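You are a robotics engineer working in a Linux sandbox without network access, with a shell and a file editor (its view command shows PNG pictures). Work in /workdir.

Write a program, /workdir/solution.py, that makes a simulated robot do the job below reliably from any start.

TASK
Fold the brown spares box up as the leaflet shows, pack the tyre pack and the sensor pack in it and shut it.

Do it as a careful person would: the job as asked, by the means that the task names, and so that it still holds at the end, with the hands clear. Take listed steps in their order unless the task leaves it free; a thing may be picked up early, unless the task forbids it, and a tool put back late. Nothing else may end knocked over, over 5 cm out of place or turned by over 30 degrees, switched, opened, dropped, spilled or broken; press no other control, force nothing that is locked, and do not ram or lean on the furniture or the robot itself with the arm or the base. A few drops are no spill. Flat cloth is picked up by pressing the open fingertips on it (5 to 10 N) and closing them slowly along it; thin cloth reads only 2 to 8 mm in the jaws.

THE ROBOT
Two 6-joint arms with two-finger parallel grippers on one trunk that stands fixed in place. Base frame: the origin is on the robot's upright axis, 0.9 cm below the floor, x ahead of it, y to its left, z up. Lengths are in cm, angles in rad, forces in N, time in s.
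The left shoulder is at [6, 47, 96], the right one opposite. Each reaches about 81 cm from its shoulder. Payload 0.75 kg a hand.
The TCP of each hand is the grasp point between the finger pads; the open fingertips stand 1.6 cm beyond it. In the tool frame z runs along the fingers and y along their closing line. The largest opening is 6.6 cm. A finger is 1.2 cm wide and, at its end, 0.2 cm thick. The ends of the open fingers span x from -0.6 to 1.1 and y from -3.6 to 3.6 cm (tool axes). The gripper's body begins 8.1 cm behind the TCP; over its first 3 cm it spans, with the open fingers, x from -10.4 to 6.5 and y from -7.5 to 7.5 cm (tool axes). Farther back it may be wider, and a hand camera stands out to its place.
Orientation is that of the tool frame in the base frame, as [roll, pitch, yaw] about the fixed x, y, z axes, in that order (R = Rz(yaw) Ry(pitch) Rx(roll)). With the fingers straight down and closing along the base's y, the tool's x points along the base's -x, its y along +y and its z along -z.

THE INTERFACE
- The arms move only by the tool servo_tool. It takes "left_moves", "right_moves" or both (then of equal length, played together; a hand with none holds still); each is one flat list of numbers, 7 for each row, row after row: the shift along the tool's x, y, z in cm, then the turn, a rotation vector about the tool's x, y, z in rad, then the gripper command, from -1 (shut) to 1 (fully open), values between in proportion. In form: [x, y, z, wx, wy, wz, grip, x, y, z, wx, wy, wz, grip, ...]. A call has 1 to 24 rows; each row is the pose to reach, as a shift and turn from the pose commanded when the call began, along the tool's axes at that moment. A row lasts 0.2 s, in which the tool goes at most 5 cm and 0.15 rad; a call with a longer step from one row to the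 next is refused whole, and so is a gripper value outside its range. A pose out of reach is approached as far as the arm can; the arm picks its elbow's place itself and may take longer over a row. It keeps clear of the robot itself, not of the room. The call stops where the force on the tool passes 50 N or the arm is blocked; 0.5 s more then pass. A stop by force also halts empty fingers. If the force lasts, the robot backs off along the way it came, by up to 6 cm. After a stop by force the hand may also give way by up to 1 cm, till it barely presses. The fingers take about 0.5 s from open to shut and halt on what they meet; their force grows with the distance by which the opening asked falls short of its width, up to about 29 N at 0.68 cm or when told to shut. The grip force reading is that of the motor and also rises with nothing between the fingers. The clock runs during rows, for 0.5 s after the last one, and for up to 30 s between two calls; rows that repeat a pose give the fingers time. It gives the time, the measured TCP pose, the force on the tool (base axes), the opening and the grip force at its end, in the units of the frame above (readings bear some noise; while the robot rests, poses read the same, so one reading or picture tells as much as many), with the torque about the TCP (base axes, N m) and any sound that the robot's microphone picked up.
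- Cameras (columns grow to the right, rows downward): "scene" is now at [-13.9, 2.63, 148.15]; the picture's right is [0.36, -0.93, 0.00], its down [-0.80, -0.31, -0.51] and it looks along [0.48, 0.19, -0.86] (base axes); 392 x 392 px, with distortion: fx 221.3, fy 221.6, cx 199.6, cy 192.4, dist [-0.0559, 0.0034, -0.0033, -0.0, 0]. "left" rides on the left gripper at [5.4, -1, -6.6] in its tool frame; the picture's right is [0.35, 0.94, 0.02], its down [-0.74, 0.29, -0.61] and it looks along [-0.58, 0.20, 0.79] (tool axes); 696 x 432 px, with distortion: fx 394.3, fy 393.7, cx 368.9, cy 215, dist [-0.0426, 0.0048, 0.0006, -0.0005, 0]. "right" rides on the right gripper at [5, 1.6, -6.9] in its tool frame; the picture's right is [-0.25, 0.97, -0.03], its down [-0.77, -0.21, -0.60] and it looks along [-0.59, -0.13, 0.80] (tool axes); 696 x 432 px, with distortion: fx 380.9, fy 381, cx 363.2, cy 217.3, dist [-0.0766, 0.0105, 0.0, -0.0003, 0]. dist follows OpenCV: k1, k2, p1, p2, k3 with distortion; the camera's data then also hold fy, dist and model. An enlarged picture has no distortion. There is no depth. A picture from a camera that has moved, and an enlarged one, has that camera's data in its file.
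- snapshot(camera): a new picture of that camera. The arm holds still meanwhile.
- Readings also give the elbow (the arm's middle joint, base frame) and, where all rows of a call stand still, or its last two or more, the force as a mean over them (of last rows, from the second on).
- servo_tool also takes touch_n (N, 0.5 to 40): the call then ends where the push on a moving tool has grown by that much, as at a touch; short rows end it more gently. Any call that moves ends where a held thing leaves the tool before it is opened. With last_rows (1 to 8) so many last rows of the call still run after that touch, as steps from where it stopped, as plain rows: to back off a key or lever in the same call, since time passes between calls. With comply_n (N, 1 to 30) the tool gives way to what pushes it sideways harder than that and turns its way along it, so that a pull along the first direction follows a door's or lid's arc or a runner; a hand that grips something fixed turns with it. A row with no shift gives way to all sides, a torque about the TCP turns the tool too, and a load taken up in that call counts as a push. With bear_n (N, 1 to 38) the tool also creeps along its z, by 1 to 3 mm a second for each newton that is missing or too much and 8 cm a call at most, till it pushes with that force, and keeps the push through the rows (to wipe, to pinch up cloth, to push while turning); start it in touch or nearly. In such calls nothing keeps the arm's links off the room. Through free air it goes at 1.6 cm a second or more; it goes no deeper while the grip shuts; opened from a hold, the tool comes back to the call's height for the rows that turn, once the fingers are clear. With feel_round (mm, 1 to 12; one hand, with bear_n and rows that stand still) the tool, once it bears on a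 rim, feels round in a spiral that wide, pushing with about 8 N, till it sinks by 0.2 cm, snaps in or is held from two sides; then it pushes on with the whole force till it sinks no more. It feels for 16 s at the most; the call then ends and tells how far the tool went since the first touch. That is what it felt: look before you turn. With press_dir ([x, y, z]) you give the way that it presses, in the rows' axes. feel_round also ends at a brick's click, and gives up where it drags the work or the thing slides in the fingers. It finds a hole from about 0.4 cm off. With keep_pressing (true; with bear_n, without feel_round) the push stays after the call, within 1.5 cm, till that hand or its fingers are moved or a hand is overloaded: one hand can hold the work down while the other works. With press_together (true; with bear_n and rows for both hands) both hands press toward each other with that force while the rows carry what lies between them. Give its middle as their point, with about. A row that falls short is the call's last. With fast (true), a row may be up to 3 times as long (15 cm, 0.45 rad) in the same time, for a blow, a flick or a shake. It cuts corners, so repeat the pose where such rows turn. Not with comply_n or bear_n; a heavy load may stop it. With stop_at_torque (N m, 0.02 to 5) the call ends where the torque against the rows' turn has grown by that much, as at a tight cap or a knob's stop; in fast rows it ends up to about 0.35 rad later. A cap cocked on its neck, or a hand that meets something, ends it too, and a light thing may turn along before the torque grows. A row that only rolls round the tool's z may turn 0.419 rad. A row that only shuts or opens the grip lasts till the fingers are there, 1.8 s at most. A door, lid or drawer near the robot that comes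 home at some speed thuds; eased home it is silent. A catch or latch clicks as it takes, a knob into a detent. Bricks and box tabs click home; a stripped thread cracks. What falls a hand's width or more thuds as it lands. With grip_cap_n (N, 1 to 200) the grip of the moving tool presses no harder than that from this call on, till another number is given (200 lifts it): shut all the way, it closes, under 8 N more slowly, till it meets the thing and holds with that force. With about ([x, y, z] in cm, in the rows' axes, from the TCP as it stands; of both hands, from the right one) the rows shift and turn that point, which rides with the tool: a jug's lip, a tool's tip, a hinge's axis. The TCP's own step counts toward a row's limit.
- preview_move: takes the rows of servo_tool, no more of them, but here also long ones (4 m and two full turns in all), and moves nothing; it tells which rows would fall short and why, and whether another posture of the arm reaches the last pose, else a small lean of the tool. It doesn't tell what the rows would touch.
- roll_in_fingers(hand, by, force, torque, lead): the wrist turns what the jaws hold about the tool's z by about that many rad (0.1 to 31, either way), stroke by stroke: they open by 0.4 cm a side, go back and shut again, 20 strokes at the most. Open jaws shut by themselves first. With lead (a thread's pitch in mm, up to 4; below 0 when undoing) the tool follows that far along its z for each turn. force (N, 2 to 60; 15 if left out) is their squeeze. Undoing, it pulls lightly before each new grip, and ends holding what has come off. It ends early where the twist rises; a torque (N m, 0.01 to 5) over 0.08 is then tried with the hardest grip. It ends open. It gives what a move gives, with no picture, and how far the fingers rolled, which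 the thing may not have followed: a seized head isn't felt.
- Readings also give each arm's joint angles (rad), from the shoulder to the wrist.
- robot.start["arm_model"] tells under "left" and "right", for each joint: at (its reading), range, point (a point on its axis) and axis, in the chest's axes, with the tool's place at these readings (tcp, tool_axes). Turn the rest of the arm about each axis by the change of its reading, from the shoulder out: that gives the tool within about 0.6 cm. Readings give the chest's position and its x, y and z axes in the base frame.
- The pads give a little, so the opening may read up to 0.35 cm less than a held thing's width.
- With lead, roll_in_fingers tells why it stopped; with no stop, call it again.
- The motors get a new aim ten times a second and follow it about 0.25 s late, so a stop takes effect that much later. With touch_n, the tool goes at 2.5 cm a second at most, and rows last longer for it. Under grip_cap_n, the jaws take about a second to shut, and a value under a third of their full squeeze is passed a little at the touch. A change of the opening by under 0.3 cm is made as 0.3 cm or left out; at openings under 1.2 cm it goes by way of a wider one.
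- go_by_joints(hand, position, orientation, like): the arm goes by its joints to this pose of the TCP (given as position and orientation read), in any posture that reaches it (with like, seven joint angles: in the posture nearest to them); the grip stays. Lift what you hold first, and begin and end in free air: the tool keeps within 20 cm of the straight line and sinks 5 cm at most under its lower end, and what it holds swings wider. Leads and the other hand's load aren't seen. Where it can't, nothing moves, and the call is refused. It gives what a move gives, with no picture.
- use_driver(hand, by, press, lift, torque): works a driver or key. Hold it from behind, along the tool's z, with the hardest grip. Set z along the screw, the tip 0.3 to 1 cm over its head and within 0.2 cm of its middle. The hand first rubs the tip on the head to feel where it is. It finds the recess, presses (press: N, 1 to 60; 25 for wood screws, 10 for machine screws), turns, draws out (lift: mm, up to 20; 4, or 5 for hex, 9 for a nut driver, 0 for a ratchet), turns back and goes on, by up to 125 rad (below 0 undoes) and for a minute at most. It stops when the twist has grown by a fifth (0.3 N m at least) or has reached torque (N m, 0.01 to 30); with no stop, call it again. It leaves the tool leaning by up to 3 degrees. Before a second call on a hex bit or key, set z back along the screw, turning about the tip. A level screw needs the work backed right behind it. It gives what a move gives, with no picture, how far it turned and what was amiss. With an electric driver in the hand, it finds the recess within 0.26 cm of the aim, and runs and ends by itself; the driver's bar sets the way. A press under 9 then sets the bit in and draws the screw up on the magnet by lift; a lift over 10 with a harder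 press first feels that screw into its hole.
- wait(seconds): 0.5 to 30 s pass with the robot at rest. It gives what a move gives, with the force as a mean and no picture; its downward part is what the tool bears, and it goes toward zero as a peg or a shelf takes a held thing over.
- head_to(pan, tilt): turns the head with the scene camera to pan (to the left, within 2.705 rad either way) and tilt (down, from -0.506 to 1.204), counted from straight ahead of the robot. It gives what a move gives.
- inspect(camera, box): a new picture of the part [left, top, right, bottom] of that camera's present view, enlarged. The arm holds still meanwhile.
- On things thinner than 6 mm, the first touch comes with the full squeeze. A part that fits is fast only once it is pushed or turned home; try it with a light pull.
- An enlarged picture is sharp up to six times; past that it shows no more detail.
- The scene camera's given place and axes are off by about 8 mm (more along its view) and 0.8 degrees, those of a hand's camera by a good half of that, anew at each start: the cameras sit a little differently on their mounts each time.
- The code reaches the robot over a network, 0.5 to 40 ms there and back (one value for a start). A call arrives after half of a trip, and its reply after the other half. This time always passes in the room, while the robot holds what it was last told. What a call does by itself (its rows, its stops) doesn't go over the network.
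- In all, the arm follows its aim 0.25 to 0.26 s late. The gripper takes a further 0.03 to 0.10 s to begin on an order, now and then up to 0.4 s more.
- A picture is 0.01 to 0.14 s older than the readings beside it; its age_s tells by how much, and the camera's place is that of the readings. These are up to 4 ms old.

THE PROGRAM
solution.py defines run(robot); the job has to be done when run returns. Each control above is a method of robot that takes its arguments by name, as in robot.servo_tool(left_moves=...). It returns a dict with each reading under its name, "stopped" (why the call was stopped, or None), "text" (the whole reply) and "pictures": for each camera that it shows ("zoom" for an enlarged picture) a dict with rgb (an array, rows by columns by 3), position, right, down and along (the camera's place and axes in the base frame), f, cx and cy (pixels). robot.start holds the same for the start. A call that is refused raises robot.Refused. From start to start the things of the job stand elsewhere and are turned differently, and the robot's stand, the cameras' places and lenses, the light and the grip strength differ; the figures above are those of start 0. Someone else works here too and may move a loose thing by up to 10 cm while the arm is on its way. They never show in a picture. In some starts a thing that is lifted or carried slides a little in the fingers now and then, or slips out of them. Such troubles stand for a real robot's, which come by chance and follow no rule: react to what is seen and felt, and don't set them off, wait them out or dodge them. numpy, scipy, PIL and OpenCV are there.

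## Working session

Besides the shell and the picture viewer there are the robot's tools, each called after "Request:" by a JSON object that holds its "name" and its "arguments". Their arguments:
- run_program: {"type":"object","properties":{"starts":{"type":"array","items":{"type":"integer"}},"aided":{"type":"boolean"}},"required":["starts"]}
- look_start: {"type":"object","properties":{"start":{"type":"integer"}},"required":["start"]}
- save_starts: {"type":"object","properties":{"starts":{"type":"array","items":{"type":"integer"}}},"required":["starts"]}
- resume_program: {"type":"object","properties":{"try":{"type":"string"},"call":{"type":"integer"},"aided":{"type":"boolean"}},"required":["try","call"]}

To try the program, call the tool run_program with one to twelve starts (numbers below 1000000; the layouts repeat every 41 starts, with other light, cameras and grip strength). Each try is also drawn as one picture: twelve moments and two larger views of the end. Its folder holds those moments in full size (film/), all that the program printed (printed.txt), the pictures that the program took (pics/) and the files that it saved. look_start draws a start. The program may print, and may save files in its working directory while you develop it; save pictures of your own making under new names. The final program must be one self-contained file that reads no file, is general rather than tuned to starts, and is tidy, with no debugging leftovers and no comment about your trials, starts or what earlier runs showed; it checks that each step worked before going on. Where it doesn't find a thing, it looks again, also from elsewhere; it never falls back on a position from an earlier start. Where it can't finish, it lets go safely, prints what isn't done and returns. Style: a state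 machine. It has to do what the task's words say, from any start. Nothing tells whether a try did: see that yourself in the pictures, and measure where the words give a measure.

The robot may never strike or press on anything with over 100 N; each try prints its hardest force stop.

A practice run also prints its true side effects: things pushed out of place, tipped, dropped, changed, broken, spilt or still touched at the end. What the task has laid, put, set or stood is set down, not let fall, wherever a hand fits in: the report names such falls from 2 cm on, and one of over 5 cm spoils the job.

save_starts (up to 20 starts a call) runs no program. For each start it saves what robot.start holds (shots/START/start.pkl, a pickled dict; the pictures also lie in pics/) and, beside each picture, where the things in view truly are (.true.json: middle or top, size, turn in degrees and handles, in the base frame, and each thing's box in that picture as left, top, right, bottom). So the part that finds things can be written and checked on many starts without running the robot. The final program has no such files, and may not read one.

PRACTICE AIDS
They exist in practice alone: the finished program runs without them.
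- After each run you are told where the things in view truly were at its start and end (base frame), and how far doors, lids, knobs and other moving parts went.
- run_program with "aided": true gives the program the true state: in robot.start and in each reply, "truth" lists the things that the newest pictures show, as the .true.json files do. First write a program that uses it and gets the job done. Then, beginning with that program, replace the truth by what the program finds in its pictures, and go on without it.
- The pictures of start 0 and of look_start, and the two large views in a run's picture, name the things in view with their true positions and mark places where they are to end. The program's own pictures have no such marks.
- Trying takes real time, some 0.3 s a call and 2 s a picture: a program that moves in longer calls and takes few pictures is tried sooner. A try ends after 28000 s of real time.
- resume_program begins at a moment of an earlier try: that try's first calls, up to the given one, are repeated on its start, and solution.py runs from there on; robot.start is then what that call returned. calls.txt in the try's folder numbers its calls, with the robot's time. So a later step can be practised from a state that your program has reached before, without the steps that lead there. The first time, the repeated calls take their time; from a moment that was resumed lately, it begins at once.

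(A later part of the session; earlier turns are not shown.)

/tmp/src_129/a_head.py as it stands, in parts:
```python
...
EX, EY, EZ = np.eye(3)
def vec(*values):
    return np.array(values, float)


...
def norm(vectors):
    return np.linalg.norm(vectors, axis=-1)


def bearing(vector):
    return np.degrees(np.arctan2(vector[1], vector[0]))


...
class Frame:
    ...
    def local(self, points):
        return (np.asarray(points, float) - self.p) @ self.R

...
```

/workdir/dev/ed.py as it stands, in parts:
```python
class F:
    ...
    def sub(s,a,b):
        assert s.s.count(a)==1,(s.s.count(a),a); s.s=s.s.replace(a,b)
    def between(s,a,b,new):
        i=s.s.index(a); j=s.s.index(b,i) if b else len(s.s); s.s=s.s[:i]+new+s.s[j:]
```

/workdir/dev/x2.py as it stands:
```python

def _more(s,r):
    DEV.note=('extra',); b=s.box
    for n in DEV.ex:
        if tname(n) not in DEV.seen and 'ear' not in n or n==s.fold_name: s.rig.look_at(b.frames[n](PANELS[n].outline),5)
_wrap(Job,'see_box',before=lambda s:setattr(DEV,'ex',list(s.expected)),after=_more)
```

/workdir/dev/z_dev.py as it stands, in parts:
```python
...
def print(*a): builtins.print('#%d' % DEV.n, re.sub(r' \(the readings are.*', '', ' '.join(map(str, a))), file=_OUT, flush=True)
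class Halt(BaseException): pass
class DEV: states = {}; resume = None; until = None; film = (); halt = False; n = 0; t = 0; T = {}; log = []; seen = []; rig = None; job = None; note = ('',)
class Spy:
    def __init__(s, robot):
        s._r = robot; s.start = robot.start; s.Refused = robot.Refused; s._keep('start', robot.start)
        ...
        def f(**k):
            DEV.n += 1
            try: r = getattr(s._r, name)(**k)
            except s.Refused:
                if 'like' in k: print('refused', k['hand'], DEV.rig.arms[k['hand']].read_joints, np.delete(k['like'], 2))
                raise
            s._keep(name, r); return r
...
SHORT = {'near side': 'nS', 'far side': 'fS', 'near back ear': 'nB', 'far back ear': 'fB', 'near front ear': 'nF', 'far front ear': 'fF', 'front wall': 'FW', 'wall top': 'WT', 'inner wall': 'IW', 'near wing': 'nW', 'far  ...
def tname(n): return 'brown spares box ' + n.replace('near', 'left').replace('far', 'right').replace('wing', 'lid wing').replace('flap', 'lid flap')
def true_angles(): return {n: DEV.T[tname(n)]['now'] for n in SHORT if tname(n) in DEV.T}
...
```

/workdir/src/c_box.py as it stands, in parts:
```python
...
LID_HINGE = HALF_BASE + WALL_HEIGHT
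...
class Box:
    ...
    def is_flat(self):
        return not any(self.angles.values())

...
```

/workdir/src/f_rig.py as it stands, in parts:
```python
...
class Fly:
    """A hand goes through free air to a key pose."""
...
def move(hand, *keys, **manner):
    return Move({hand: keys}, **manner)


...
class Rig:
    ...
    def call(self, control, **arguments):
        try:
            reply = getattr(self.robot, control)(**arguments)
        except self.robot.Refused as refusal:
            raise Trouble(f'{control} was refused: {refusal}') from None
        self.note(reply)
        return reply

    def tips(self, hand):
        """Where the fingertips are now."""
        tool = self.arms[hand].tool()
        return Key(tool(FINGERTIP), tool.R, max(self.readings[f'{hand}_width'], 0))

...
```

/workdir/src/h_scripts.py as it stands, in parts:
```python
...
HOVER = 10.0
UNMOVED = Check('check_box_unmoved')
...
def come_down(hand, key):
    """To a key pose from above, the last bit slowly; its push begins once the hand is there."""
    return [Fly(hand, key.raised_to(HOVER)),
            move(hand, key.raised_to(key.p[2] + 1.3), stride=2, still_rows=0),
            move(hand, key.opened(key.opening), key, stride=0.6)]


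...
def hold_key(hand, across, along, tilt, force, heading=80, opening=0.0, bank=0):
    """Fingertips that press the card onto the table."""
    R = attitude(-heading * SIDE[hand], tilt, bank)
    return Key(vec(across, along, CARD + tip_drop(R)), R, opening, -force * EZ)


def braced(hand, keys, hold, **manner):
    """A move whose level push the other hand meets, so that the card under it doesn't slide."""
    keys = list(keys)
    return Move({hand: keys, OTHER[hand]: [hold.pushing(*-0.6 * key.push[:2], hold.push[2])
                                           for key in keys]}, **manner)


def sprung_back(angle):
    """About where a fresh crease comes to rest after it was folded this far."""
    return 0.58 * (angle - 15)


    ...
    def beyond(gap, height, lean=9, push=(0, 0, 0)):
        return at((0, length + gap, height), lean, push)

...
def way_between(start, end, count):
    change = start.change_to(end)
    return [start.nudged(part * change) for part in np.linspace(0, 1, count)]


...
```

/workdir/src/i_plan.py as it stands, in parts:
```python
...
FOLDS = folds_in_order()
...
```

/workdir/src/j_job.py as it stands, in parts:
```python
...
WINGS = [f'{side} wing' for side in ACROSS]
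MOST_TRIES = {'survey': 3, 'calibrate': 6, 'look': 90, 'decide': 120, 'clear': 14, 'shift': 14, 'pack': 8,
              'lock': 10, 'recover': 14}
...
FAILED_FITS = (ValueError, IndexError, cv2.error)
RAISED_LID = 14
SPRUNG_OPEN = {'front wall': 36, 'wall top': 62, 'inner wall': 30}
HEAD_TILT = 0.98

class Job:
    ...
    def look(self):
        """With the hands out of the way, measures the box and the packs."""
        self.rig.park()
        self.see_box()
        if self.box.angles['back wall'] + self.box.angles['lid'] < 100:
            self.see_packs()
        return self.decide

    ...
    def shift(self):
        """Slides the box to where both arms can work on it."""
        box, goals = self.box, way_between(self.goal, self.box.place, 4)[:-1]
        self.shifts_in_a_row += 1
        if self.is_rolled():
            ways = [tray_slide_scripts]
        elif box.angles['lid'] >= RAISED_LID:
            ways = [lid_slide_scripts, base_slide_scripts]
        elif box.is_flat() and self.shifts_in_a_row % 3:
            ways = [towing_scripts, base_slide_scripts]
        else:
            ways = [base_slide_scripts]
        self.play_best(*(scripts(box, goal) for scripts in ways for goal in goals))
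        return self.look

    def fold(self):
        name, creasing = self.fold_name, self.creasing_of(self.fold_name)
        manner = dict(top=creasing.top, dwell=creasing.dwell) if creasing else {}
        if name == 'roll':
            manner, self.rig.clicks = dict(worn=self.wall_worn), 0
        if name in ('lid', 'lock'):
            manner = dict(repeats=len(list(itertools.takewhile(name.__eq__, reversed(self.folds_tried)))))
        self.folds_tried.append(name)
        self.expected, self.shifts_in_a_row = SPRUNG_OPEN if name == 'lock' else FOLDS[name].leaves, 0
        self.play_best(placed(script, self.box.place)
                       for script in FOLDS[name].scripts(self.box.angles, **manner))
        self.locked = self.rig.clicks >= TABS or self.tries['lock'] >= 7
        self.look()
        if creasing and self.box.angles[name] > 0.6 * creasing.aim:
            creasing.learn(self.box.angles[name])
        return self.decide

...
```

View /tmp/a.png

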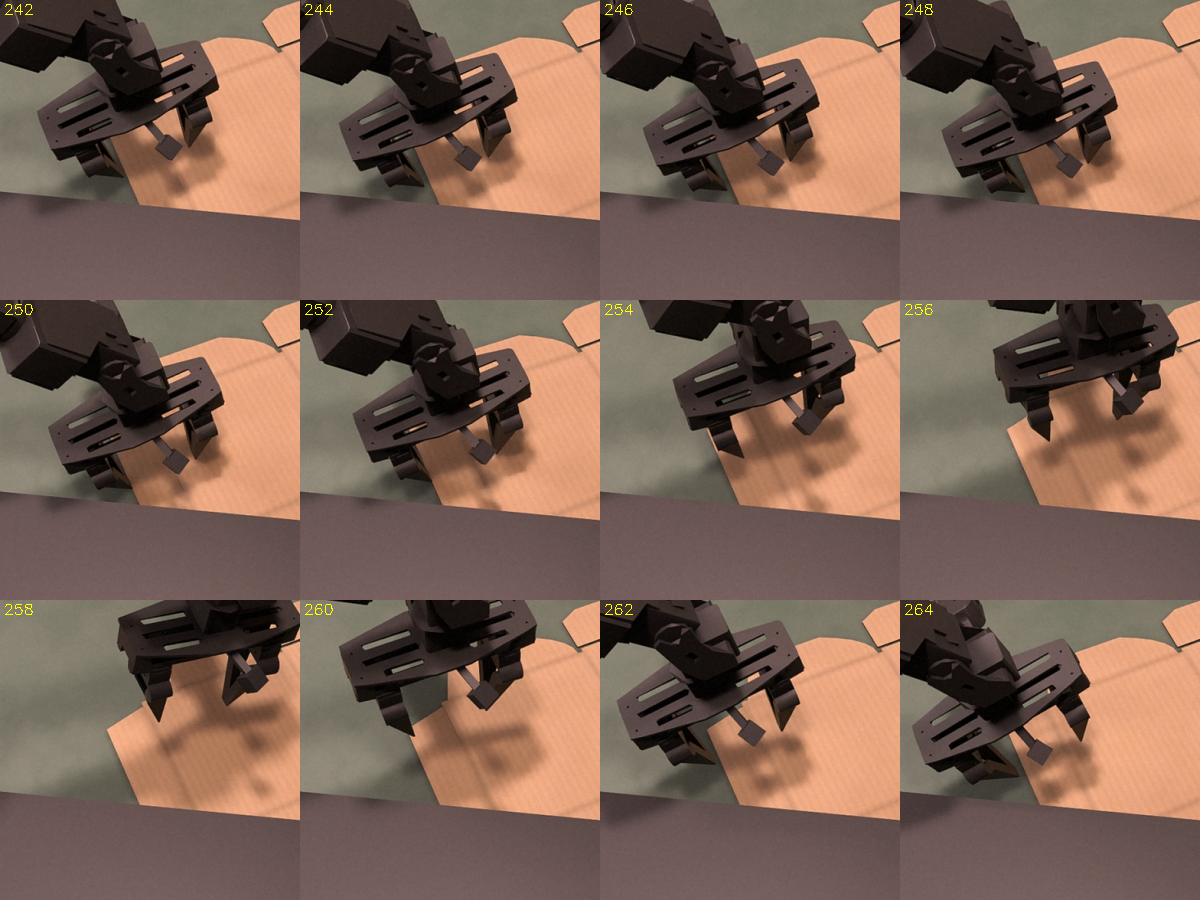

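```bash
cd /workdir; cat src/b_arm.py; sed -n 1,200p src/e_room.py | sed -n 1,75p
```

```text
# ---------------------------------------------------------------- the arms

SIDE = {'left': 1, 'right': -1}
OTHER = {'left': 'right', 'right': 'left'}
JOINT_LOW = vec(-3.054, -1.815, 0.035, -3.054, -1.832, -3.054)
JOINT_HIGH = vec(3.054, 1.221, 3.106, 3.054, 2.199, 3.054)
UPPER_ARM, FOREARM, HAND = vec(6, 0, 30), 30.0, 20.0
FINGERTIP = vec(0.15, 0, 1.6)

# How far each soft joint gives: per N m of weight, per N m of push, and to its own friction.
JOINT_SAG = np.radians([0, 0.172, 0.11, 1.5, 0.85, 0])
JOINT_GIVE = np.radians([0.85, 0.25, 0.27, 1.5, 0.85, 2.5])
JOINT_LAG = np.radians([0.29, 0.62, 0.45, 0.1, 0.1, 0.33])
JOINT_REVERSAL_TORQUE = vec(0.15, 0.5, 0.35, 0.05, 0.05, 0.05)

# Outer corners of the gripper's body and the wrist, in tool axes from the fingertips.
HAND_HULL = np.array([[6.5, 0, -8.3], [-10.4, 2.2, -9.7], [-10.4, -2.2, -9.7], [-11, 0, -14],
                      *itertools.product((-2, 2), (-7.5, 7.5), (-9.7,)),
                      *itertools.product((-3, 3), (-3.5, 3.5), (-21.6,))])


def shoulder(hand):
    return vec(6, 47 * SIDE[hand], 96)


def links(hand, joints):
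    """The tool's frame, and a point on and the direction of each joint's axis."""
    roll = -SIDE[hand] * EZ
    spans = (0 * EZ, UPPER_ARM, FOREARM * EZ, 0 * EZ, 0 * EZ, HAND * EZ)
    p, R, points, axes = shoulder(hand), np.eye(3), [], []
    for axis, angle, span in zip((roll, EY, EY, roll, EY, roll), joints, spans):
        points.append(p)
        axes.append(R @ axis)
        R = R @ about(axis, angle)
        p = p + R @ span
    return Frame(p, R), np.array(points), np.array(axes)


def solve_arm(hand, tips, R):
    """Joint angles for fingertip poses (arrays of them too), and the reach left to spare."""
    roll = -SIDE[hand]
    wrist = tips - R @ (FINGERTIP + HAND * EZ) - shoulder(hand)
    upper, crank = norm(UPPER_ARM), np.arctan2(UPPER_ARM[0], UPPER_ARM[2])
    bend = np.arccos(np.clip(
        (norm(wrist) ** 2 - upper ** 2 - FOREARM ** 2) / (2 * upper * FOREARM), -1, 1))
    swing = np.arctan2(wrist[..., 1], wrist[..., 0])
    lift = (np.arctan2(norm(wrist[..., :2]), wrist[..., 2]) - crank
            - np.arctan2(FOREARM * np.sin(bend), upper + FOREARM * np.cos(bend)))
    rest = about(EY, -(lift + bend + crank)) @ about(EZ, -swing) @ R
    joints = np.stack([roll * swing, lift, bend + crank,
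                       roll * np.arctan2(rest[..., 1, 2], rest[..., 0, 2]),
                       np.arccos(np.clip(rest[..., 2, 2], -1, 1)),
                       roll * np.arctan2(rest[..., 2, 1], -rest[..., 2, 0])], -1)
    return joints, upper + FOREARM - norm(wrist)


def with_wrist_flipped(joints):
    """The other posture for the same pose: the wrist bent the other way."""
    return (joints * (1, 1, 1, 1, -1, 1) + np.pi * vec(1, 1, 1, 2, 1, 2)) % (2 * np.pi) - np.pi


def posture_margins(hand, tips, R):
    """Roughly how many cm a run of poses stays from full stretch, limits and a straight wrist.

    The run goes along the last axis of the poses. The margins are for the plain wrist, then for
    the flipped one.
    """
    plain, spare = solve_arm(hand, tips, R)
    common = np.minimum.reduce([spare - 0.6, 25 * (2.7 - plain[..., 2]), 15 * (plain[..., 4] - 0.1)])
    margins = []
    for joints in (plain, with_wrist_flipped(plain)):
        to_limit = np.minimum(joints - JOINT_LOW, JOINT_HIGH - joints).min(-1)
        wraps = np.ptp(joints, axis=-2).max(-1) > 4.5
        margins.append(np.minimum(common, 25 * (to_limit - 0.08)).min(-1) - 20 * wraps)
    return np.array(margins)


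def weight_torques(tool, points, axes):
    top, elbow, wrist = points[0], points[2], points[3]
    masses = [(1, (top + elbow) / 2, 0.8), (2, elbow + 0.35 * (wrist - elbow), 0.35),
              (3, elbow + 0.8 * (wrist - elbow), 0.45), (4, wrist + tool.R @ vec(0, 0, 4), 0.2),
              (5, wrist + tool.R @ vec(-1.5, 0, 9), 0.6)]
    torques = np.zeros(6)
    for joint, centre, kg in masses:
        torques[:joint + 1] -= np.cross(axes, centre - points)[:joint + 1, 2] * kg * 0.0981
    return torques


def attitude(heading, tilt, bank=0):
    """Fingers down with their tips leading toward `heading` by `tilt`, and to its left by `bank`.

    The jaws close across the heading.
    """
    return turn(EZ, heading) @ turn(EX, bank) @ turn(EY, 180 - tilt)


def tip_drop(R):
    """How far the lowest corner of a leaning fingertip lies under its middle."""
    return 0.45 * abs(R[2, 0]) + 0.2 * abs(R[2, 1])


@dataclass(frozen=True)
class Key:
    """A key pose: the point between the fingertips, the tool's axes, its opening and its push."""
    p: np.ndarray
    R: np.ndarray
    opening: float = 0.0
    push: np.ndarray = field(default_factory=lambda: np.zeros(3))

    def placed(self, frame):
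        return Key(frame(self.p), frame.R @ self.R, self.opening, frame.R @ self.push)

    def pushing(self, *push):
        return replace(self, push=vec(*push))

    def opened(self, opening):
        return Key(self.p, self.R, opening)

    def raised_to(self, height):
        return Key(vec(*self.p[:2], height), self.R, self.opening)

    def toward(self, other, part):
        return Key(self.p + part * (other.p - self.p),
                   self.R @ rotation(part * rotvec(self.R.T @ other.R)),
                   self.opening + part * (other.opening - self.opening),
                   self.push + part * (other.push - self.push))


def stacked(keys):
    return np.array([key.p for key in keys]), np.array([key.R for key in keys])


class Arm:
    """One arm's calibration, and the commands that bring its true fingertips to a key pose."""

    def __init__(self, hand):
        self.hand = hand
        self.zero_errors = np.zeros(6)
        self.camera_error = np.zeros(6)
        self.read_joints = self.aimed_joints = self.commanded = self.key = None
        self.friction_side = np.zeros(6)
        self.flipped = False

    def tool(self):
        return links(self.hand, self.read_joints + self.zero_errors)[0]

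    def choose_wrist(self, keys):
        plain, flipped = posture_margins(self.hand, *stacked(keys))
        self.flipped = plain < min(flipped, 2.5)

    def joints_for(self, key):
        joints, spare = solve_arm(self.hand, key.p, key.R)
        joints = (with_wrist_flipped(joints) if self.flipped else joints) - self.zero_errors
        if spare <= 0 or (joints < JOINT_LOW).any() or (joints > JOINT_HIGH).any():
            raise Trouble(f'the {self.hand} hand cannot reach {key.p.round(1)}')
        return joints

    def command_for(self, key, push_change=np.zeros(3)):
        """The tool pose to ask for, so that weight, friction and push leave the tips at `key`."""
        joints = self.joints_for(key)
        tool, points, axes = links(self.hand, joints)
        levers = np.cross(axes, tool(FINGERTIP) - points) / 100
        drive = ((joints - self.aimed_joints) / np.radians(0.08)
                 + levers @ push_change / JOINT_REVERSAL_TORQUE)
        self.friction_side = np.clip(self.friction_side + drive, -1, 1)
        self.aimed_joints = joints
        return links(self.hand, joints - JOINT_SAG * weight_torques(tool, points, axes)
                     + JOINT_LAG * self.friction_side + JOINT_GIVE * (levers @ key.push))[0]


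# ---------------------------------------------------------------- the table and what stands on it

LEAFLET_HALF_WIDTH, LEAFLET_DEPTH, LEAFLET_HEIGHT, LEAFLET_LEAN = 21.0, 19.3, 26.5, 27.0
PACK_HEIGHT = 1.8
COLOUR_STRENGTHS = (0.7, 0.45, 0.28)
PACK_SIZES = {'tyre pack': (9.8, 5.0), 'sensor pack': (7.0, 4.5)}


def hull_of(points, tolerance=0.3):
    """The outline round points as seen from above, counterclockwise."""
    hull = cv2.convexHull(np.asarray(points, np.float32)[:, :2].copy())
    return cv2.approxPolyDP(hull, tolerance, True)[:, 0].astype(float)


def depth_inside(outline, points):
    edges = np.roll(outline, -1, 0) - outline
    inward = edges[:, ::-1] * (-1, 1) / norm(edges)[:, None]
    return (points[..., :2] @ inward.T - (outline * inward).sum(1)).min(-1)


@dataclass
class Room:
    """The table's height and outline, and the leaflet's frame at the middle of its foot."""
    height: float
    table: np.ndarray
    leaflet: Frame

    def off_leaflet(self, points):
        back, aside, _ = np.moveaxis(self.leaflet.local(points), -1, 0)
        up = points[..., 2] - self.height
        return np.maximum.reduce([up * sind(LEAFLET_LEAN) - back * cosd(LEAFLET_LEAN),
                                  abs(aside) - LEAFLET_HALF_WIDTH, up - LEAFLET_HEIGHT,
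                                  back - LEAFLET_DEPTH])

    def cover_leaflet(self, picture):
        top = LEAFLET_HEIGHT * vec(sind(LEAFLET_LEAN) / cosd(LEAFLET_LEAN), 0, 1)
        picture.cover(self.leaflet([side * LEAFLET_HALF_WIDTH * EY + up * top
                                    for side in (-1, 1) for up in (0, 1)]), 3)

    def hand_margin(self, hand, tips, R):
        """How many cm a run of fingertip poses has to spare, in the arm's reach and in the room."""
        hull = tips[..., None, :] + HAND_HULL @ np.swapaxes(R, -1, -2)
        platform = np.maximum(hull[..., 0] - PLATFORM_EDGE, hull[..., 2] - PLATFORM_TOP - 2) - 0.3
        clear = np.minimum(np.minimum(platform, self.off_leaflet(hull) - 1).min(-1),
                           self.off_leaflet(tips) - 2)
        return np.minimum(posture_margins(hand, tips, R).max(0), clear.min(-1))


def find_leaflet(picture, height):
    def outline_at(place):
        slope = vec(sind(LEAFLET_LEAN), 0, cosd(LEAFLET_LEAN))
        edge = [(aside * EY, -slope) for aside in np.arange(-20, 20.1, 0.5)]
        edge += [(s * LEAFLET_HALF_WIDTH * EY + up * slope, s * EY)
                 for s in (-1, 1) for up in np.arange(1, 18, 0.5)]
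        points, out = zip(*edge)
        return place(points), np.array(out) @ place.R.T

    blue = picture.rgb[..., 2].copy()
    table = picture.read(blue, picture.project(level_grid((28, 60), (-30, 55), height, 2)))
    paleness = 0.3 * np.log(np.maximum(blue, np.percentile(table, 30)))
    place = Frame.level(62, 15, height, 0)
    for reach, swing in ((28, 40), (12, 6), (3, 4)):
        place = search_place(picture, paleness, outline_at, place, reach, swing)
    return place


def find_table(picture, height):
    """The outline of the green top, counterclockwise, as far as it is in view."""
    grid = level_grid((12, 90), (-80, 95), height, 0.5)
    redness = cv2.medianBlur(picture.read(picture.redness, picture.project(grid)), 5)
    seen = picture.shows(grid)
    middle = seen & (abs(grid[..., 0] - 45) < 18) & (abs(grid[..., 1] - 15) < 48)
    green = seen & (redness < np.percentile(redness[middle], 20) + 0.11)
    green = cv2.morphologyEx(green.astype(np.uint8), cv2.MORPH_OPEN, disc(2))
    _, blobs = cv2.connectedComponents(green)
```

```bash
cd /workdir; cat > dev/x8.py <<'EOF'

_shot0=shot
def shot(s, tag='', box=None):
    j=DEV.job; DEV.note=('film',tag); s.call('snapshot',camera='left')
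    T=true_angles(); t=s.tips('left'); R=j.box.place.R.T@t.R; p=j.box.place.local(t.p)+np.sign(R[1,1])*R[:,1]*t.opening/2-LID_HINGE*EY
    print('   ', *['%s=%.1f'%(SHORT[n],T[n]) for n in ('back wall','lid','flap','far wing','near wing') if tname(n) in DEV.seen], 'u%.2f r%.2f a%.1f z%.2f'%(p[0],norm(p[1:]),bearing(p[1:]),p[2]), (vec(*s.readings['left_force'])@j.box.place.R).round())
EOF
dev/rs 135_start89 229 "DEV.film=('lid',); DEV.only='left'; DEV.below=6; DEV.rows=1; DEV.until=lambda s: s.tries['lid']>0" x8.py
```

```text
/workdir/runs/135_start89
```

Request:
{"name": "resume_program", "arguments": {"try": "135_start89", "call": 229, "aided": true}}

```text
start 89: the program ran to its end; ended at 405 s after 172 calls; force stops 0; side effects: none; picture: runs/137_start89/film.png
truly, at the start (base frame, cm): brown spares box middle [35.3, 15.5, 74.2], turned 11.0 degrees; tyre pack middle [34.1, -19.6, 74.9], turned 132.0 degrees; brown spares box inside top [35.2, 15.7, 74.4], turned 11.0 degrees; sensor pack middle [41.0, -7.2, 75.0], turned -6.0 degrees; brown spares box right side middle [46.4, 17.6, 74.2], turned to -0.0 degrees (shut 90.0, open 0.0); brown spares box back wall middle [33.1, 26.6, 74.2], turned to -0.0 degrees (shut 90.0, open 0.0); brown spares box right back ear middle [44.3, 28.6, 74.2], turned to 0.0 degrees (shut 90.0, open 0.0); spares box leaflet middle [61.4, 24.3, 87.4], turned -74.0 degrees; brown spares box front wall middle [37.4, 4.4, 74.2], turned to -0.0 degrees (shut 90.0, open 0.0); brown spares box left side middle [24.1, 13.4, 74.2], turned to -0.0 degrees (shut 90.0, open 0.0); brown spares box right front ear middle [48.5, 6.5, 74.2], turned to -0.0 degrees (shut 90.0, open 0.0); brown spares box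 left back ear middle [22.1, 24.4, 74.2], turned to 0.0 degrees (shut 90.0, open 0.0); brown spares box lid middle [31.1, 37.2, 74.2], turned to 0.0 degrees (shut 90.0, open 0.0); brown spares box right lid wing middle [41.2, 39.5, 74.2], turned to 0.0 degrees (shut 90.0, open 0.0); brown spares box wall top middle [37.9, 1.4, 74.2], turned to -0.0 degrees (shut 90.0, open 0.0); brown spares box left front ear middle [26.2, 2.3, 74.2], turned to -0.0 degrees (shut 90.0, open 0.0)
truly, at the end (base frame, cm): brown spares box middle [41.5, -18.2, 74.2], turned 30.0 degrees; tyre pack middle [60.6, -36.2, 74.9], turned 11.0 degrees; brown spares box inside top [41.4, -18.1, 74.4], turned 30.0 degrees; sensor pack middle [29.5, -38.6, 75.0], turned 20.0 degrees; brown spares box left front ear middle [37.2, -33.6, 74.2], turned to 0.0 degrees (shut 90.0, open 0.0); brown spares box inner wall middle [50.0, -33.2, 74.2], turned to -0.0 degrees (shut 90.0, open 0.0); brown spares box left side middle [31.7, -23.8, 74.2], turned to 0.0 degrees (shut 90.0, open 0.0); brown spares box wall top middle [48.6, -30.7, 74.2], turned to 0.0 degrees (shut 90.0, open 0.0); brown spares box front wall middle [47.1, -28.1, 74.2], turned to -0.0 degrees (shut 90.0, open 0.0); spares box leaflet middle [61.4, 24.3, 87.4], turned -74.0 degrees; brown spares box left back ear middle [26.1, -14.0, 74.2], turned to 0.0 degrees (shut 90.0, open 0.0)
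truly, parts that move: brown spares box right side turns from 90 (shut) to 0 (open) degrees: -0 at the start, -0 to -0 on the way, 0 at the end; brown spares box back wall turns from 90 (shut) to 0 (open) degrees: -0 at the start, -0 to -0 on the way, -0 at the end; brown spares box right back ear turns from 90 (shut) to 0 (open) degrees: 0 at the start, 0 to 0 on the way, 0 at the end; brown spares box front wall turns from 90 (shut) to 0 (open) degrees: -0 at the start, -0 to -0 on the way, -0 at the end; brown spares box left side turns from 90 (shut) to 0 (open) degrees: -0 at the start, -0 to -0 on the way, 0 at the end; brown spares box right front ear turns from 90 (shut) to 0 (open) degrees: -0 at the start, -0 to -0 on the way, 0 at the end; brown spares box left back ear turns from 90 (shut) to 0 (open) degrees: 0 at the start, 0 to 0 on the way, 0 at the end; brown spares box lid turns from 90 (shut) to 0 (open) degrees: 0 at the start, 0 to 5.5 on the way, 0 at the end
```

```bash
cd /workdir; dev/o 1 30; dev/f 137 4 300 "8:20"
```

```text
== 137_start89
#233 at 42.0 -17.7 30 > lid
#253     BW=-0.0 LID=0.0 FL=0.0 fW=0.0 nW=0.0 u-0.07 r21.72 a12.2 z4.59 [-1. -1.  4.]
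#255     BW=-0.0 LID=0.0 FL=0.0 fW=0.0 nW=0.0 u-0.08 r21.44 a7.5 z2.81 [ 2. -2.  3.]
#257     BW=-0.0 LID=0.0 FL=0.0 fW=0.0 nW=0.0 u-0.14 r21.16 a2.6 z0.97 [ 0. -3.  3.]
#259     BW=-0.0 LID=0.0 FL=0.0 fW=0.0 nW=0.0 u-0.14 r21.30 a1.9 z0.70 [1. 5. 4.]
#261     BW=-0.0 LID=0.0 FL=0.0 fW=0.0 nW=0.0 u-0.18 r21.05 a1.6 z0.58 [-0.  4.  3.]
#263     BW=-0.0 LID=0.0 FL=0.0 fW=0.0 nW=0.0 u-0.18 r21.06 a1.0 z0.37 [1. 9. 3.]
#265     BW=-0.0 LID=0.0 FL=0.0 fW=0.0 nW=0.0 u-0.18 r21.03 a0.5 z0.17 [-1.  9.  4.]
#267     BW=-0.0 LID=0.0 FL=0.0 fW=0.0 nW=0.0 u-0.16 r21.48 a-0.6 z-0.23 [ 0. -2.  3.]
#269     BW=-0.0 LID=0.0 FL=0.0 fW=0.0 nW=0.0 u-0.11 r21.47 a-0.6 z-0.23 [-1. -3.  7.]
#271     BW=-0.0 LID=0.0 FL=0.0 fW=0.0 nW=0.0 u-0.12 r21.47 a-0.6 z-0.23 [ 1. -3.  7.]
#273     BW=-0.0 LID=0.0 FL=0.0 fW=0.0 nW=0.0 u-0.08 r21.32 a-0.6 z-0.24 [ 0. 17. 12.]
#275     BW=-0.0 LID=0.1 FL=0.0 fW=0.0 nW=0.0 u-0.10 r20.56 a-0.2 z-0.09 [ 0. 10.  1.]
#277     BW=-0.0 LID=0.1 FL=0.0 fW=0.0 nW=0.0 u-0.12 r20.43 a-0.1 z-0.05 [-1.  7. -3.]
#279     BW=-0.0 LID=0.1 FL=0.0 fW=0.0 nW=0.0 u-0.12 r20.43 a-0.1 z-0.05 [-0.  7. -4.]
#281     BW=-0.0 LID=0.2 FL=0.0 fW=0.0 nW=0.0 u-0.12 r20.45 a-0.1 z-0.03 [-0.  9. -4.]
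#283     BW=-0.0 LID=0.2 FL=0.0 fW=0.0 nW=0.0 u-0.12 r20.45 a-0.1 z-0.03 [-0.  6. -8.]
#285     BW=-0.0 LID=1.9 FL=0.0 fW=0.0 nW=0.0 u-0.11 r20.46 a1.6 z0.59 [-1.  9. -7.]
#287     BW=-0.0 LID=3.8 FL=0.7 fW=0.0 nW=0.0 u-0.06 r20.50 a3.7 z1.34 [-0. 10. -6.]
#289     BW=-0.0 LID=5.5 FL=1.6 fW=0.0 nW=0.0 u-0.09 r20.44 a5.7 z2.04 [-1. 13. -3.]
#291     BW=-0.0 LID=0.2 FL=1.0 fW=0.0 nW=0.0 u-0.03 r19.54 a9.2 z3.13 [1. 9. 0.]
#293     BW=-0.0 LID=0.1 FL=1.0 fW=0.0 nW=0.0 u0.09 r19.48 a11.6 z3.93 [-1. 10.  2.]
#295     BW=-0.0 LID=0.1 FL=1.0 fW=0.0 nW=0.0 u0.10 r19.55 a13.5 z4.57 [-1. 10.  3.]
#297     BW=-0.0 LID=0.1 FL=1.0 fW=0.0 nW=0.0 u0.08 r19.61 a15.3 z5.17 [-1. 11.  2.]
#299     BW=-0.0 LID=0.1 FL=1.0 fW=0.0 nW=0.0 u0.22 r19.68 a17.0 z5.77 [-0. 11.  1.]
#301     BW=-0.0 LID=0.1 FL=1.0 fW=0.0 nW=0.0 u0.26 r19.60 a19.0 z6.37 [ 0. 11.  1.]
#303     BW=-0.0 LID=0.1 FL=1.0 fW=0.0 nW=0.0 u0.28 r19.68 a21.0 z7.04 [ 0. 12.  1.]
#305     BW=-0.0 LID=0.1 FL=1.0 fW=0.0 nW=0.0 u0.24 r19.64 a23.2 z7.74 [ 0. 11.  1.]
#307     BW=-0.0 LID=0.1 FL=1.0 fW=0.0 nW=0.0 u0.23 r19.67 a24.6 z8.20 [ 1. 12.  1.]
#309     BW=-0.0 LID=0.1 FL=1.0 fW=0.0 nW=0.0 u0.19 r19.64 a26.6 z8.79 [ 0. 13.  1.]
12
```

View /tmp/a.png

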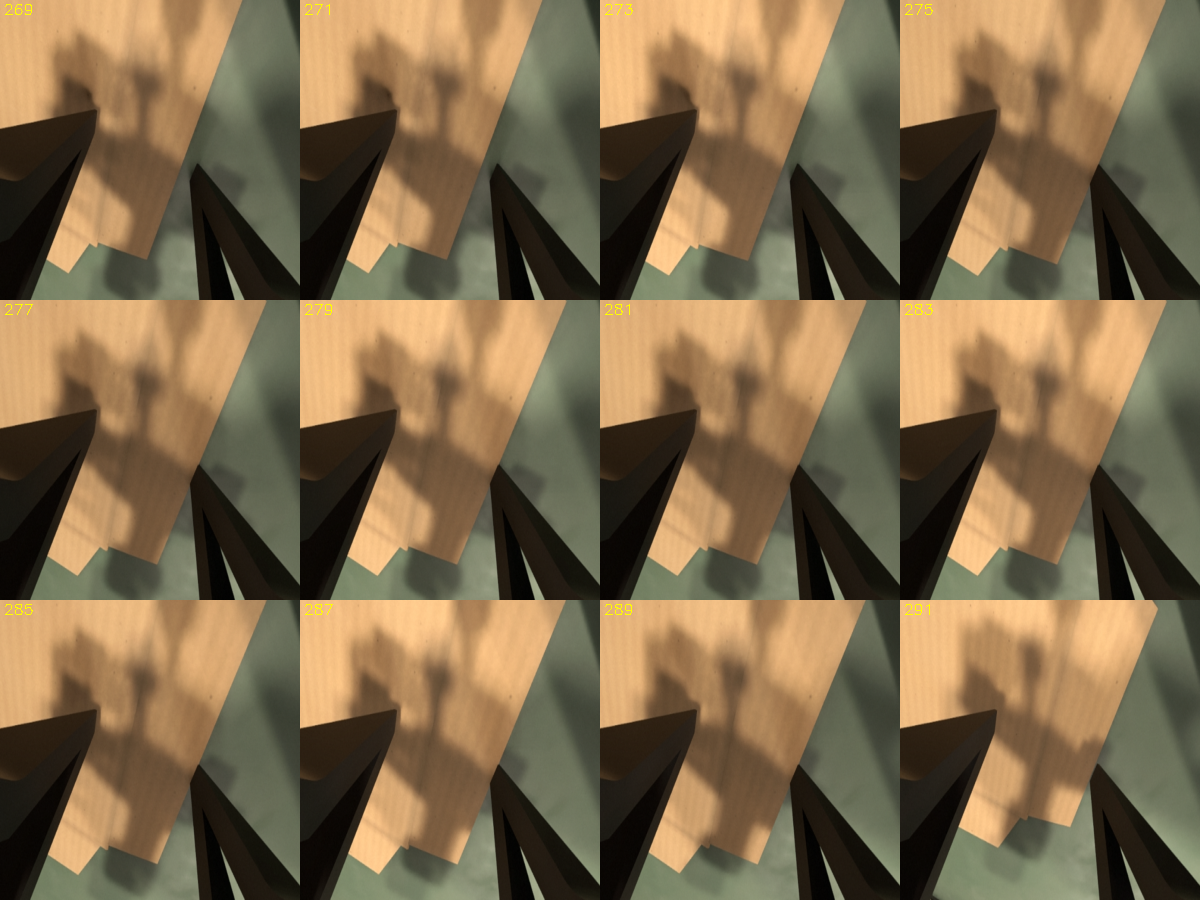

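```bash
cd /workdir; python3 - <<'EOF'
import sys; sys.path.insert(0,'dev')
from ed import F
with F('h') as f:
    f.between("        now, down = sprung_back(first_lift), (0, 0, -7)\n", "    else:\n        start, approach, lift",
"""XXXX""")
EOF
grep -n -B6 -A16 XXXX src/h_scripts.py; cat dev/ed.py; grep -n -A4 "def distance" src/a_head.py
```

```text
69-    def under_edge(angle):
70-        below = min(1.4, length * sind(angle) - 0.3)
71-        return at(length * backward(angle) - below * vec(0, 0.36, 1), 20, (0, -1.5, 0.5),
72-                  np.interp(angle, (15, 40), (FULL_OPENING, 2.5)))
73-
74-    if now < 4.5:
75:XXXX    else:
76-        start, approach, lift = beyond(1.5, HOVER + 3, 20), [], [beyond(1.5, HOVER, 20)]
77-    for tilt in (30, 40):
78-        hold = hold_key('right', 0, 11.3, tilt, 20, 90)
79-        yield [*come_down('right', hold), Fly('left', start), UNMOVED, *approach,
80-               braced('left', lift, hold, stride=1),
81-               move('left', beyond(1, max(length * sind(now) - 2, 0.4), 20),
82-                    *map(under_edge, np.linspace(now - 2, top, 12)), dwell=dwell),
83-               move('left', *map(under_edge, np.linspace(top, sprung_back(top), 4)),
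84-                    beyond(2, HOVER, 20), beyond(2, HOVER + 7), stride=2),
85-               *go_up('right', hold)]
86-
87-
88-def on_lid(wall, lid, reach, inside=0.0):
89-    """A point `reach` along the lid and `inside` off its middle, for the back wall's and lid's angles."""
90-    return (vec(0, HALF_BASE, CARD / 2) + WALL_HEIGHT * backward(wall)
91-            + reach * backward(wall + lid) + inside * backward(wall + lid + 90))
class F:
    def __init__(s,n):
        import glob; s.p=(glob.glob(f'/workdir/src/{n}_*.py') or [f'/workdir/dev/{n}'])[0]; s.s=open(s.p).read()
    def __enter__(s): return s
    def __exit__(s,t,*a):
        if t is None: open(s.p,'w').write(s.s)
    def sub(s,a,b):
        assert s.s.count(a)==1,(s.s.count(a),a); s.s=s.s.replace(a,b)
    def between(s,a,b,new):
        i=s.s.index(a); j=s.s.index(b,i) if b else len(s.s); s.s=s.s[:i]+new+s.s[j:]
111:    def distance(self, other, lever=20):
112-        """How far a point at `lever` from the origin lies apart in the two frames, at most."""
113-        change = self.change_to(other)
114-        return norm(change[:3]) + lever * np.radians(norm(change[3:]))
115-
```

```bash
cd /workdir; python3 - <<'EOF'
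import sys; sys.path.insert(0,'dev')
from ed import F
with F('h') as f:
    f.between("    if now < 4.5:\nXXXX", "               move('left', beyond(1, max(length",
"""    def friction_lift(hold):
        seating = ((0.4, 3), (0.8, 3), (0.6, 8), (1.2, 7), (1.2, 7))
        return [Fly('left', beyond(0.6, HOVER)), UNMOVED, move('left', beyond(0.6, 1), stride=2, still_rows=0),
                move('left', beyond(0.5, 0.05), beyond(0.5, 0.05, push=(0, 0, -10)), stride=0.3),
                braced('left', (beyond(0, 0, push=(0, -part * force, -down)) for part, down in seating), hold,
                       on_surface=True, still_rows=0),
                braced('left', (*map(on_edge, np.linspace(0, first_lift, 15)), beyond(1, 10, 0),
                                beyond(1, 3, 20)), hold, stride=1)]

    flat, reaching = now < 4.5, [Fly('left', beyond(1.5, HOVER + 3, 20)), UNMOVED]
    now = sprung_back(first_lift) if flat else now
    for tilt in (30, 40):
        hold = hold_key('right', 0, 11.3, tilt, 20, 90)
        yield [*come_down('right', hold), *(friction_lift(hold) if flat else reaching),
""")
with F('j') as f:
    f.sub("'shift': 14","'shift': 18")
    f.sub("""        box, goals = self.box, way_between(self.goal, self.box.place, 4)[:-1]
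""","""        box, goals = self.box, way_between(self.goal, self.box.place, 5)[:-1]
""")
    f.sub("""        elif box.is_flat() and self.shifts_in_a_row % 3:
            ways = [towing_scripts, base_slide_scripts]
""","""        elif box.is_flat() and self.shifts_in_a_row % 4:
            ways = [towing_scripts, base_slide_scripts]
            goals = [goal for goal in goals if norm(goal.p - box.place.p) < LONGEST_TOW]
""")
    f.sub("""        self.expected, self.shifts_in_a_row = SPRUNG_OPEN if name == 'lock' else FOLDS[name].leaves, 0
""","""        self.expected = SPRUNG_OPEN if name == 'lock' else FOLDS[name].leaves
""")
    f.sub("""        self.look()
        if creasing and""","""        self.look()
        if not self.box.is_flat():
            self.shifts_in_a_row = 0
        if creasing and""")
    f.sub("RAISED_LID = 14\n","RAISED_LID = 14\nLONGEST_TOW = 19.0\n")
EOF
grep -n -A3 "def is_flat" src/c_box.py; dev/rs 135_start89 229 "DEV.until=lambda s: s.tries['lid']>0" x2.py
```

```text
138:    def is_flat(self):
139-        return not any(self.angles.values())
140-
141-    def at(self, place):
/workdir/runs/135_start89
```

Request:
{"name": "resume_program", "arguments": {"try": "135_start89", "call": 229, "aided": true}}

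```text
start 89: the program ran to its end; ended at 343 s after 26 calls; force stops 0; side effects: none; picture: runs/138_start89/film.png
truly, at the start (base frame, cm): brown spares box middle [35.3, 15.5, 74.2], turned 11.0 degrees; tyre pack middle [34.1, -19.6, 74.9], turned 132.0 degrees; brown spares box inside top [35.2, 15.7, 74.4], turned 11.0 degrees; sensor pack middle [41.0, -7.2, 75.0], turned -6.0 degrees; brown spares box right side middle [46.4, 17.6, 74.2], turned to -0.0 degrees (shut 90.0, open 0.0); brown spares box back wall middle [33.1, 26.6, 74.2], turned to -0.0 degrees (shut 90.0, open 0.0); brown spares box right back ear middle [44.3, 28.6, 74.2], turned to 0.0 degrees (shut 90.0, open 0.0); spares box leaflet middle [61.4, 24.3, 87.4], turned -74.0 degrees; brown spares box front wall middle [37.4, 4.4, 74.2], turned to -0.0 degrees (shut 90.0, open 0.0); brown spares box left side middle [24.1, 13.4, 74.2], turned to -0.0 degrees (shut 90.0, open 0.0); brown spares box right front ear middle [48.5, 6.5, 74.2], turned to -0.0 degrees (shut 90.0, open 0.0); brown spares box left back ear middle [22.1, 24.4, 74.2], turned to 0.0 degrees (shut 90.0, open 0.0); brown spares box lid middle [31.1, 37.2, 74.2], turned to 0.0 degrees (shut 90.0, open 0.0); brown spares box right lid wing middle [41.2, 39.5, 74.2], turned to 0.0 degrees (shut 90.0, open 0.0); brown spares box wall top middle [37.9, 1.4, 74.2], turned to -0.0 degrees (shut 90.0, open 0.0); brown spares box left front ear middle [26.2, 2.3, 74.2], turned to -0.0 degrees (shut 90.0, open 0.0)
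truly, at the end (base frame, cm): brown spares box middle [41.5, -18.2, 74.2], turned 30.0 degrees; tyre pack middle [60.6, -36.2, 74.9], turned 11.0 degrees; brown spares box inside top [41.4, -18.1, 74.4], turned 30.0 degrees; sensor pack middle [29.5, -38.6, 75.0], turned 20.0 degrees; brown spares box left front ear middle [37.2, -33.6, 74.2], turned to 0.0 degrees (shut 90.0, open 0.0); brown spares box inner wall middle [50.0, -33.2, 74.2], turned to 0.0 degrees (shut 90.0, open 0.0); brown spares box left side middle [31.7, -23.8, 74.2], turned to 0.1 degrees (shut 90.0, open 0.0); brown spares box wall top middle [48.6, -30.7, 74.2], turned to 0.0 degrees (shut 90.0, open 0.0); brown spares box front wall middle [47.1, -28.1, 74.2], turned to -0.0 degrees (shut 90.0, open 0.0); spares box leaflet middle [61.4, 24.3, 87.4], turned -74.0 degrees; brown spares box left back ear middle [26.1, -14.0, 74.2], turned to 0.0 degrees (shut 90.0, open 0.0)
truly, parts that move: brown spares box right side turns from 90 (shut) to 0 (open) degrees: -0 at the start, -0 to -0 on the way, 0 at the end; brown spares box back wall turns from 90 (shut) to 0 (open) degrees: -0 at the start, -0 to -0 on the way, -0 at the end; brown spares box right back ear turns from 90 (shut) to 0 (open) degrees: 0 at the start, 0 to 0 on the way, 0 at the end; brown spares box front wall turns from 90 (shut) to 0 (open) degrees: -0 at the start, -0 to -0 on the way, -0 at the end; brown spares box left side turns from 90 (shut) to 0 (open) degrees: -0 at the start, -0 to 0.1 on the way, 0.1 at the end; brown spares box right front ear turns from 90 (shut) to 0 (open) degrees: -0 at the start, -0 to -0 on the way, 0 at the end; brown spares box left back ear turns from 90 (shut) to 0 (open) degrees: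 0 at the start, 0 to 0 on the way, 0 at the end; brown spares box lid turns from 90 (shut) to 0 (open) degrees: 0 at the start, 0 to 0.1 on the way, 0 at the end
```

```bash
cd /workdir; dev/o 1 30
```

```text
== 138_start89
#233 at 42.0 -17.7 30 > lid
#255 > shift 41 -16 18
#255 sim 342 real 49 cpu 10
```

```bash
cd /workdir; dev/rs 135_start89 229 "DEV.film=('lid',); DEV.only='left'; DEV.below=6; DEV.rows=1; DEV.until=lambda s: s.tries['lid']>0" x8.py
```

```text
/workdir/runs/135_start89
```

Request:
{"name": "resume_program", "arguments": {"try": "135_start89", "call": 229, "aided": true}}

```text
start 89: the program ran to its end; ended at 404 s after 176 calls; force stops 0; side effects: none; picture: runs/139_start89/film.png
truly, at the start (base frame, cm): brown spares box middle [35.3, 15.5, 74.2], turned 11.0 degrees; tyre pack middle [34.1, -19.6, 74.9], turned 132.0 degrees; brown spares box inside top [35.2, 15.7, 74.4], turned 11.0 degrees; sensor pack middle [41.0, -7.2, 75.0], turned -6.0 degrees; brown spares box right side middle [46.4, 17.6, 74.2], turned to -0.0 degrees (shut 90.0, open 0.0); brown spares box back wall middle [33.1, 26.6, 74.2], turned to -0.0 degrees (shut 90.0, open 0.0); brown spares box right back ear middle [44.3, 28.6, 74.2], turned to 0.0 degrees (shut 90.0, open 0.0); spares box leaflet middle [61.4, 24.3, 87.4], turned -74.0 degrees; brown spares box front wall middle [37.4, 4.4, 74.2], turned to -0.0 degrees (shut 90.0, open 0.0); brown spares box left side middle [24.1, 13.4, 74.2], turned to -0.0 degrees (shut 90.0, open 0.0); brown spares box right front ear middle [48.5, 6.5, 74.2], turned to -0.0 degrees (shut 90.0, open 0.0); brown spares box left back ear middle [22.1, 24.4, 74.2], turned to 0.0 degrees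 (shut 90.0, open 0.0); brown spares box lid middle [31.1, 37.2, 74.2], turned to 0.0 degrees (shut 90.0, open 0.0); brown spares box right lid wing middle [41.2, 39.5, 74.2], turned to 0.0 degrees (shut 90.0, open 0.0); brown spares box wall top middle [37.9, 1.4, 74.2], turned to -0.0 degrees (shut 90.0, open 0.0); brown spares box left front ear middle [26.2, 2.3, 74.2], turned to -0.0 degrees (shut 90.0, open 0.0)
truly, at the end (base frame, cm): brown spares box middle [41.5, -18.2, 74.2], turned 30.0 degrees; tyre pack middle [60.6, -36.2, 74.9], turned 11.0 degrees; brown spares box inside top [41.4, -18.1, 74.4], turned 30.0 degrees; sensor pack middle [29.5, -38.6, 75.0], turned 20.0 degrees; brown spares box left front ear middle [37.2, -33.6, 74.2], turned to 0.0 degrees (shut 90.0, open 0.0); brown spares box inner wall middle [50.0, -33.2, 74.2], turned to -0.0 degrees (shut 90.0, open 0.0); brown spares box left side middle [31.6, -23.8, 74.2], turned to 0.0 degrees (shut 90.0, open 0.0); brown spares box wall top middle [48.6, -30.7, 74.2], turned to 0.0 degrees (shut 90.0, open 0.0); brown spares box front wall middle [47.1, -28.1, 74.2], turned to -0.0 degrees (shut 90.0, open 0.0); spares box leaflet middle [61.4, 24.3, 87.4], turned -74.0 degrees; brown spares box left back ear middle [26.1, -14.0, 74.2], turned to 0.0 degrees (shut 90.0, open 0.0)
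truly, parts that move: brown spares box right side turns from 90 (shut) to 0 (open) degrees: -0 at the start, -0 to -0 on the way, 0 at the end; brown spares box back wall turns from 90 (shut) to 0 (open) degrees: -0 at the start, -0 to -0 on the way, -0 at the end; brown spares box right back ear turns from 90 (shut) to 0 (open) degrees: 0 at the start, 0 to 0 on the way, 0 at the end; brown spares box front wall turns from 90 (shut) to 0 (open) degrees: -0 at the start, -0 to -0 on the way, -0 at the end; brown spares box left side turns from 90 (shut) to 0 (open) degrees: -0 at the start, -0 to -0 on the way, 0 at the end; brown spares box right front ear turns from 90 (shut) to 0 (open) degrees: -0 at the start, -0 to -0 on the way, 0 at the end; brown spares box left back ear turns from 90 (shut) to 0 (open) degrees: 0 at the start, 0 to 0 on the way, 0 at the end; brown spares box lid turns from 90 (shut) to 0 (open) degrees: 0 at the start, 0 to 12.9 on the way, 0 at the end
```

```bash
cd /workdir; dev/o 1 32 | tail -23 | sed 's/BW=[^ ]* //; s/fW=[^ ]* nW=[^ ]* //'
```

```text
#269     LID=0.0 FL=0.0 u-0.10 r21.32 a-0.5 z-0.19 [ 1. -5.  9.]
#271     LID=0.0 FL=0.0 u-0.10 r21.32 a-0.5 z-0.19 [-0. -6.  9.]
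#273     LID=0.0 FL=0.0 u-0.06 r21.40 a-0.7 z-0.25 [ 0. 15. 15.]
#275     LID=0.0 FL=0.0 u-0.08 r21.23 a-0.7 z-0.26 [-0. 15. 13.]
#277     LID=0.1 FL=0.0 u-0.12 r20.52 a-0.3 z-0.12 [-0. 14.  2.]
#279     LID=0.0 FL=-0.0 u-0.12 r20.57 a-0.7 z-0.24 [ 0.  1. 11.]
#281     LID=0.0 FL=-0.0 u-0.12 r20.57 a-0.7 z-0.24 [ 0. 18.  2.]
#283     LID=0.0 FL=-0.0 u-0.13 r20.48 a-0.6 z-0.20 [-1. 17.  1.]
#285     LID=0.1 FL=-0.0 u-0.07 r20.43 a-0.6 z-0.20 [ 0.  9. -5.]
#287     LID=0.2 FL=-0.0 u-0.08 r20.54 a-0.6 z-0.20 [-0.  7. -7.]
#289     LID=1.9 FL=-0.0 u-0.07 r20.44 a1.5 z0.53 [-0.  9. -8.]
#291     LID=4.1 FL=-0.0 u-0.07 r20.49 a3.4 z1.21 [-1. 10. -6.]
#293     LID=6.0 FL=-0.0 u-0.06 r20.41 a5.6 z1.99 [-2. 12. -5.]
#295     LID=8.3 FL=0.7 u-0.08 r20.47 a7.8 z2.77 [ 1. 20.  3.]
#297     LID=10.1 FL=1.7 u-0.07 r20.46 a10.1 z3.57 [-0. 20.  3.]
#299     LID=11.6 FL=2.5 u-0.06 r20.47 a11.6 z4.13 [-1. 19.  3.]
#301     LID=12.1 FL=8.2 u-0.06 r20.46 a13.4 z4.74 [-2. 20.  1.]
#303     LID=12.9 FL=14.4 u-0.01 r20.35 a15.7 z5.51 [-1. 20.  2.]
#305     LID=0.1 FL=2.2 u0.22 r19.67 a18.9 z6.38 [-1. 10.  2.]
#307     LID=0.1 FL=2.2 u0.29 r19.68 a21.0 z7.07 [ 0. 11.  2.]
#309     LID=0.1 FL=2.2 u0.29 r19.63 a22.9 z7.65 [ 1. 11.  1.]
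#311     LID=0.1 FL=2.2 u0.24 r19.58 a24.9 z8.24 [ 1. 12.  1.]
#313     LID=0.1 FL=2.2 u0.28 r19.57 a26.4 z8.72 [-0. 13.  1.]
```

```bash
cd /workdir; dev/rs 135_start89 229 "
_d=Job.decide
def decide(s):
    s.shifts_in_a_row=5; return _d(s)
Job.decide=decide
DEV.until=lambda s: s.tries['lid']>2 or s.box.angles['lid']>14" x2.py
```

```text
/workdir/runs/135_start89
```

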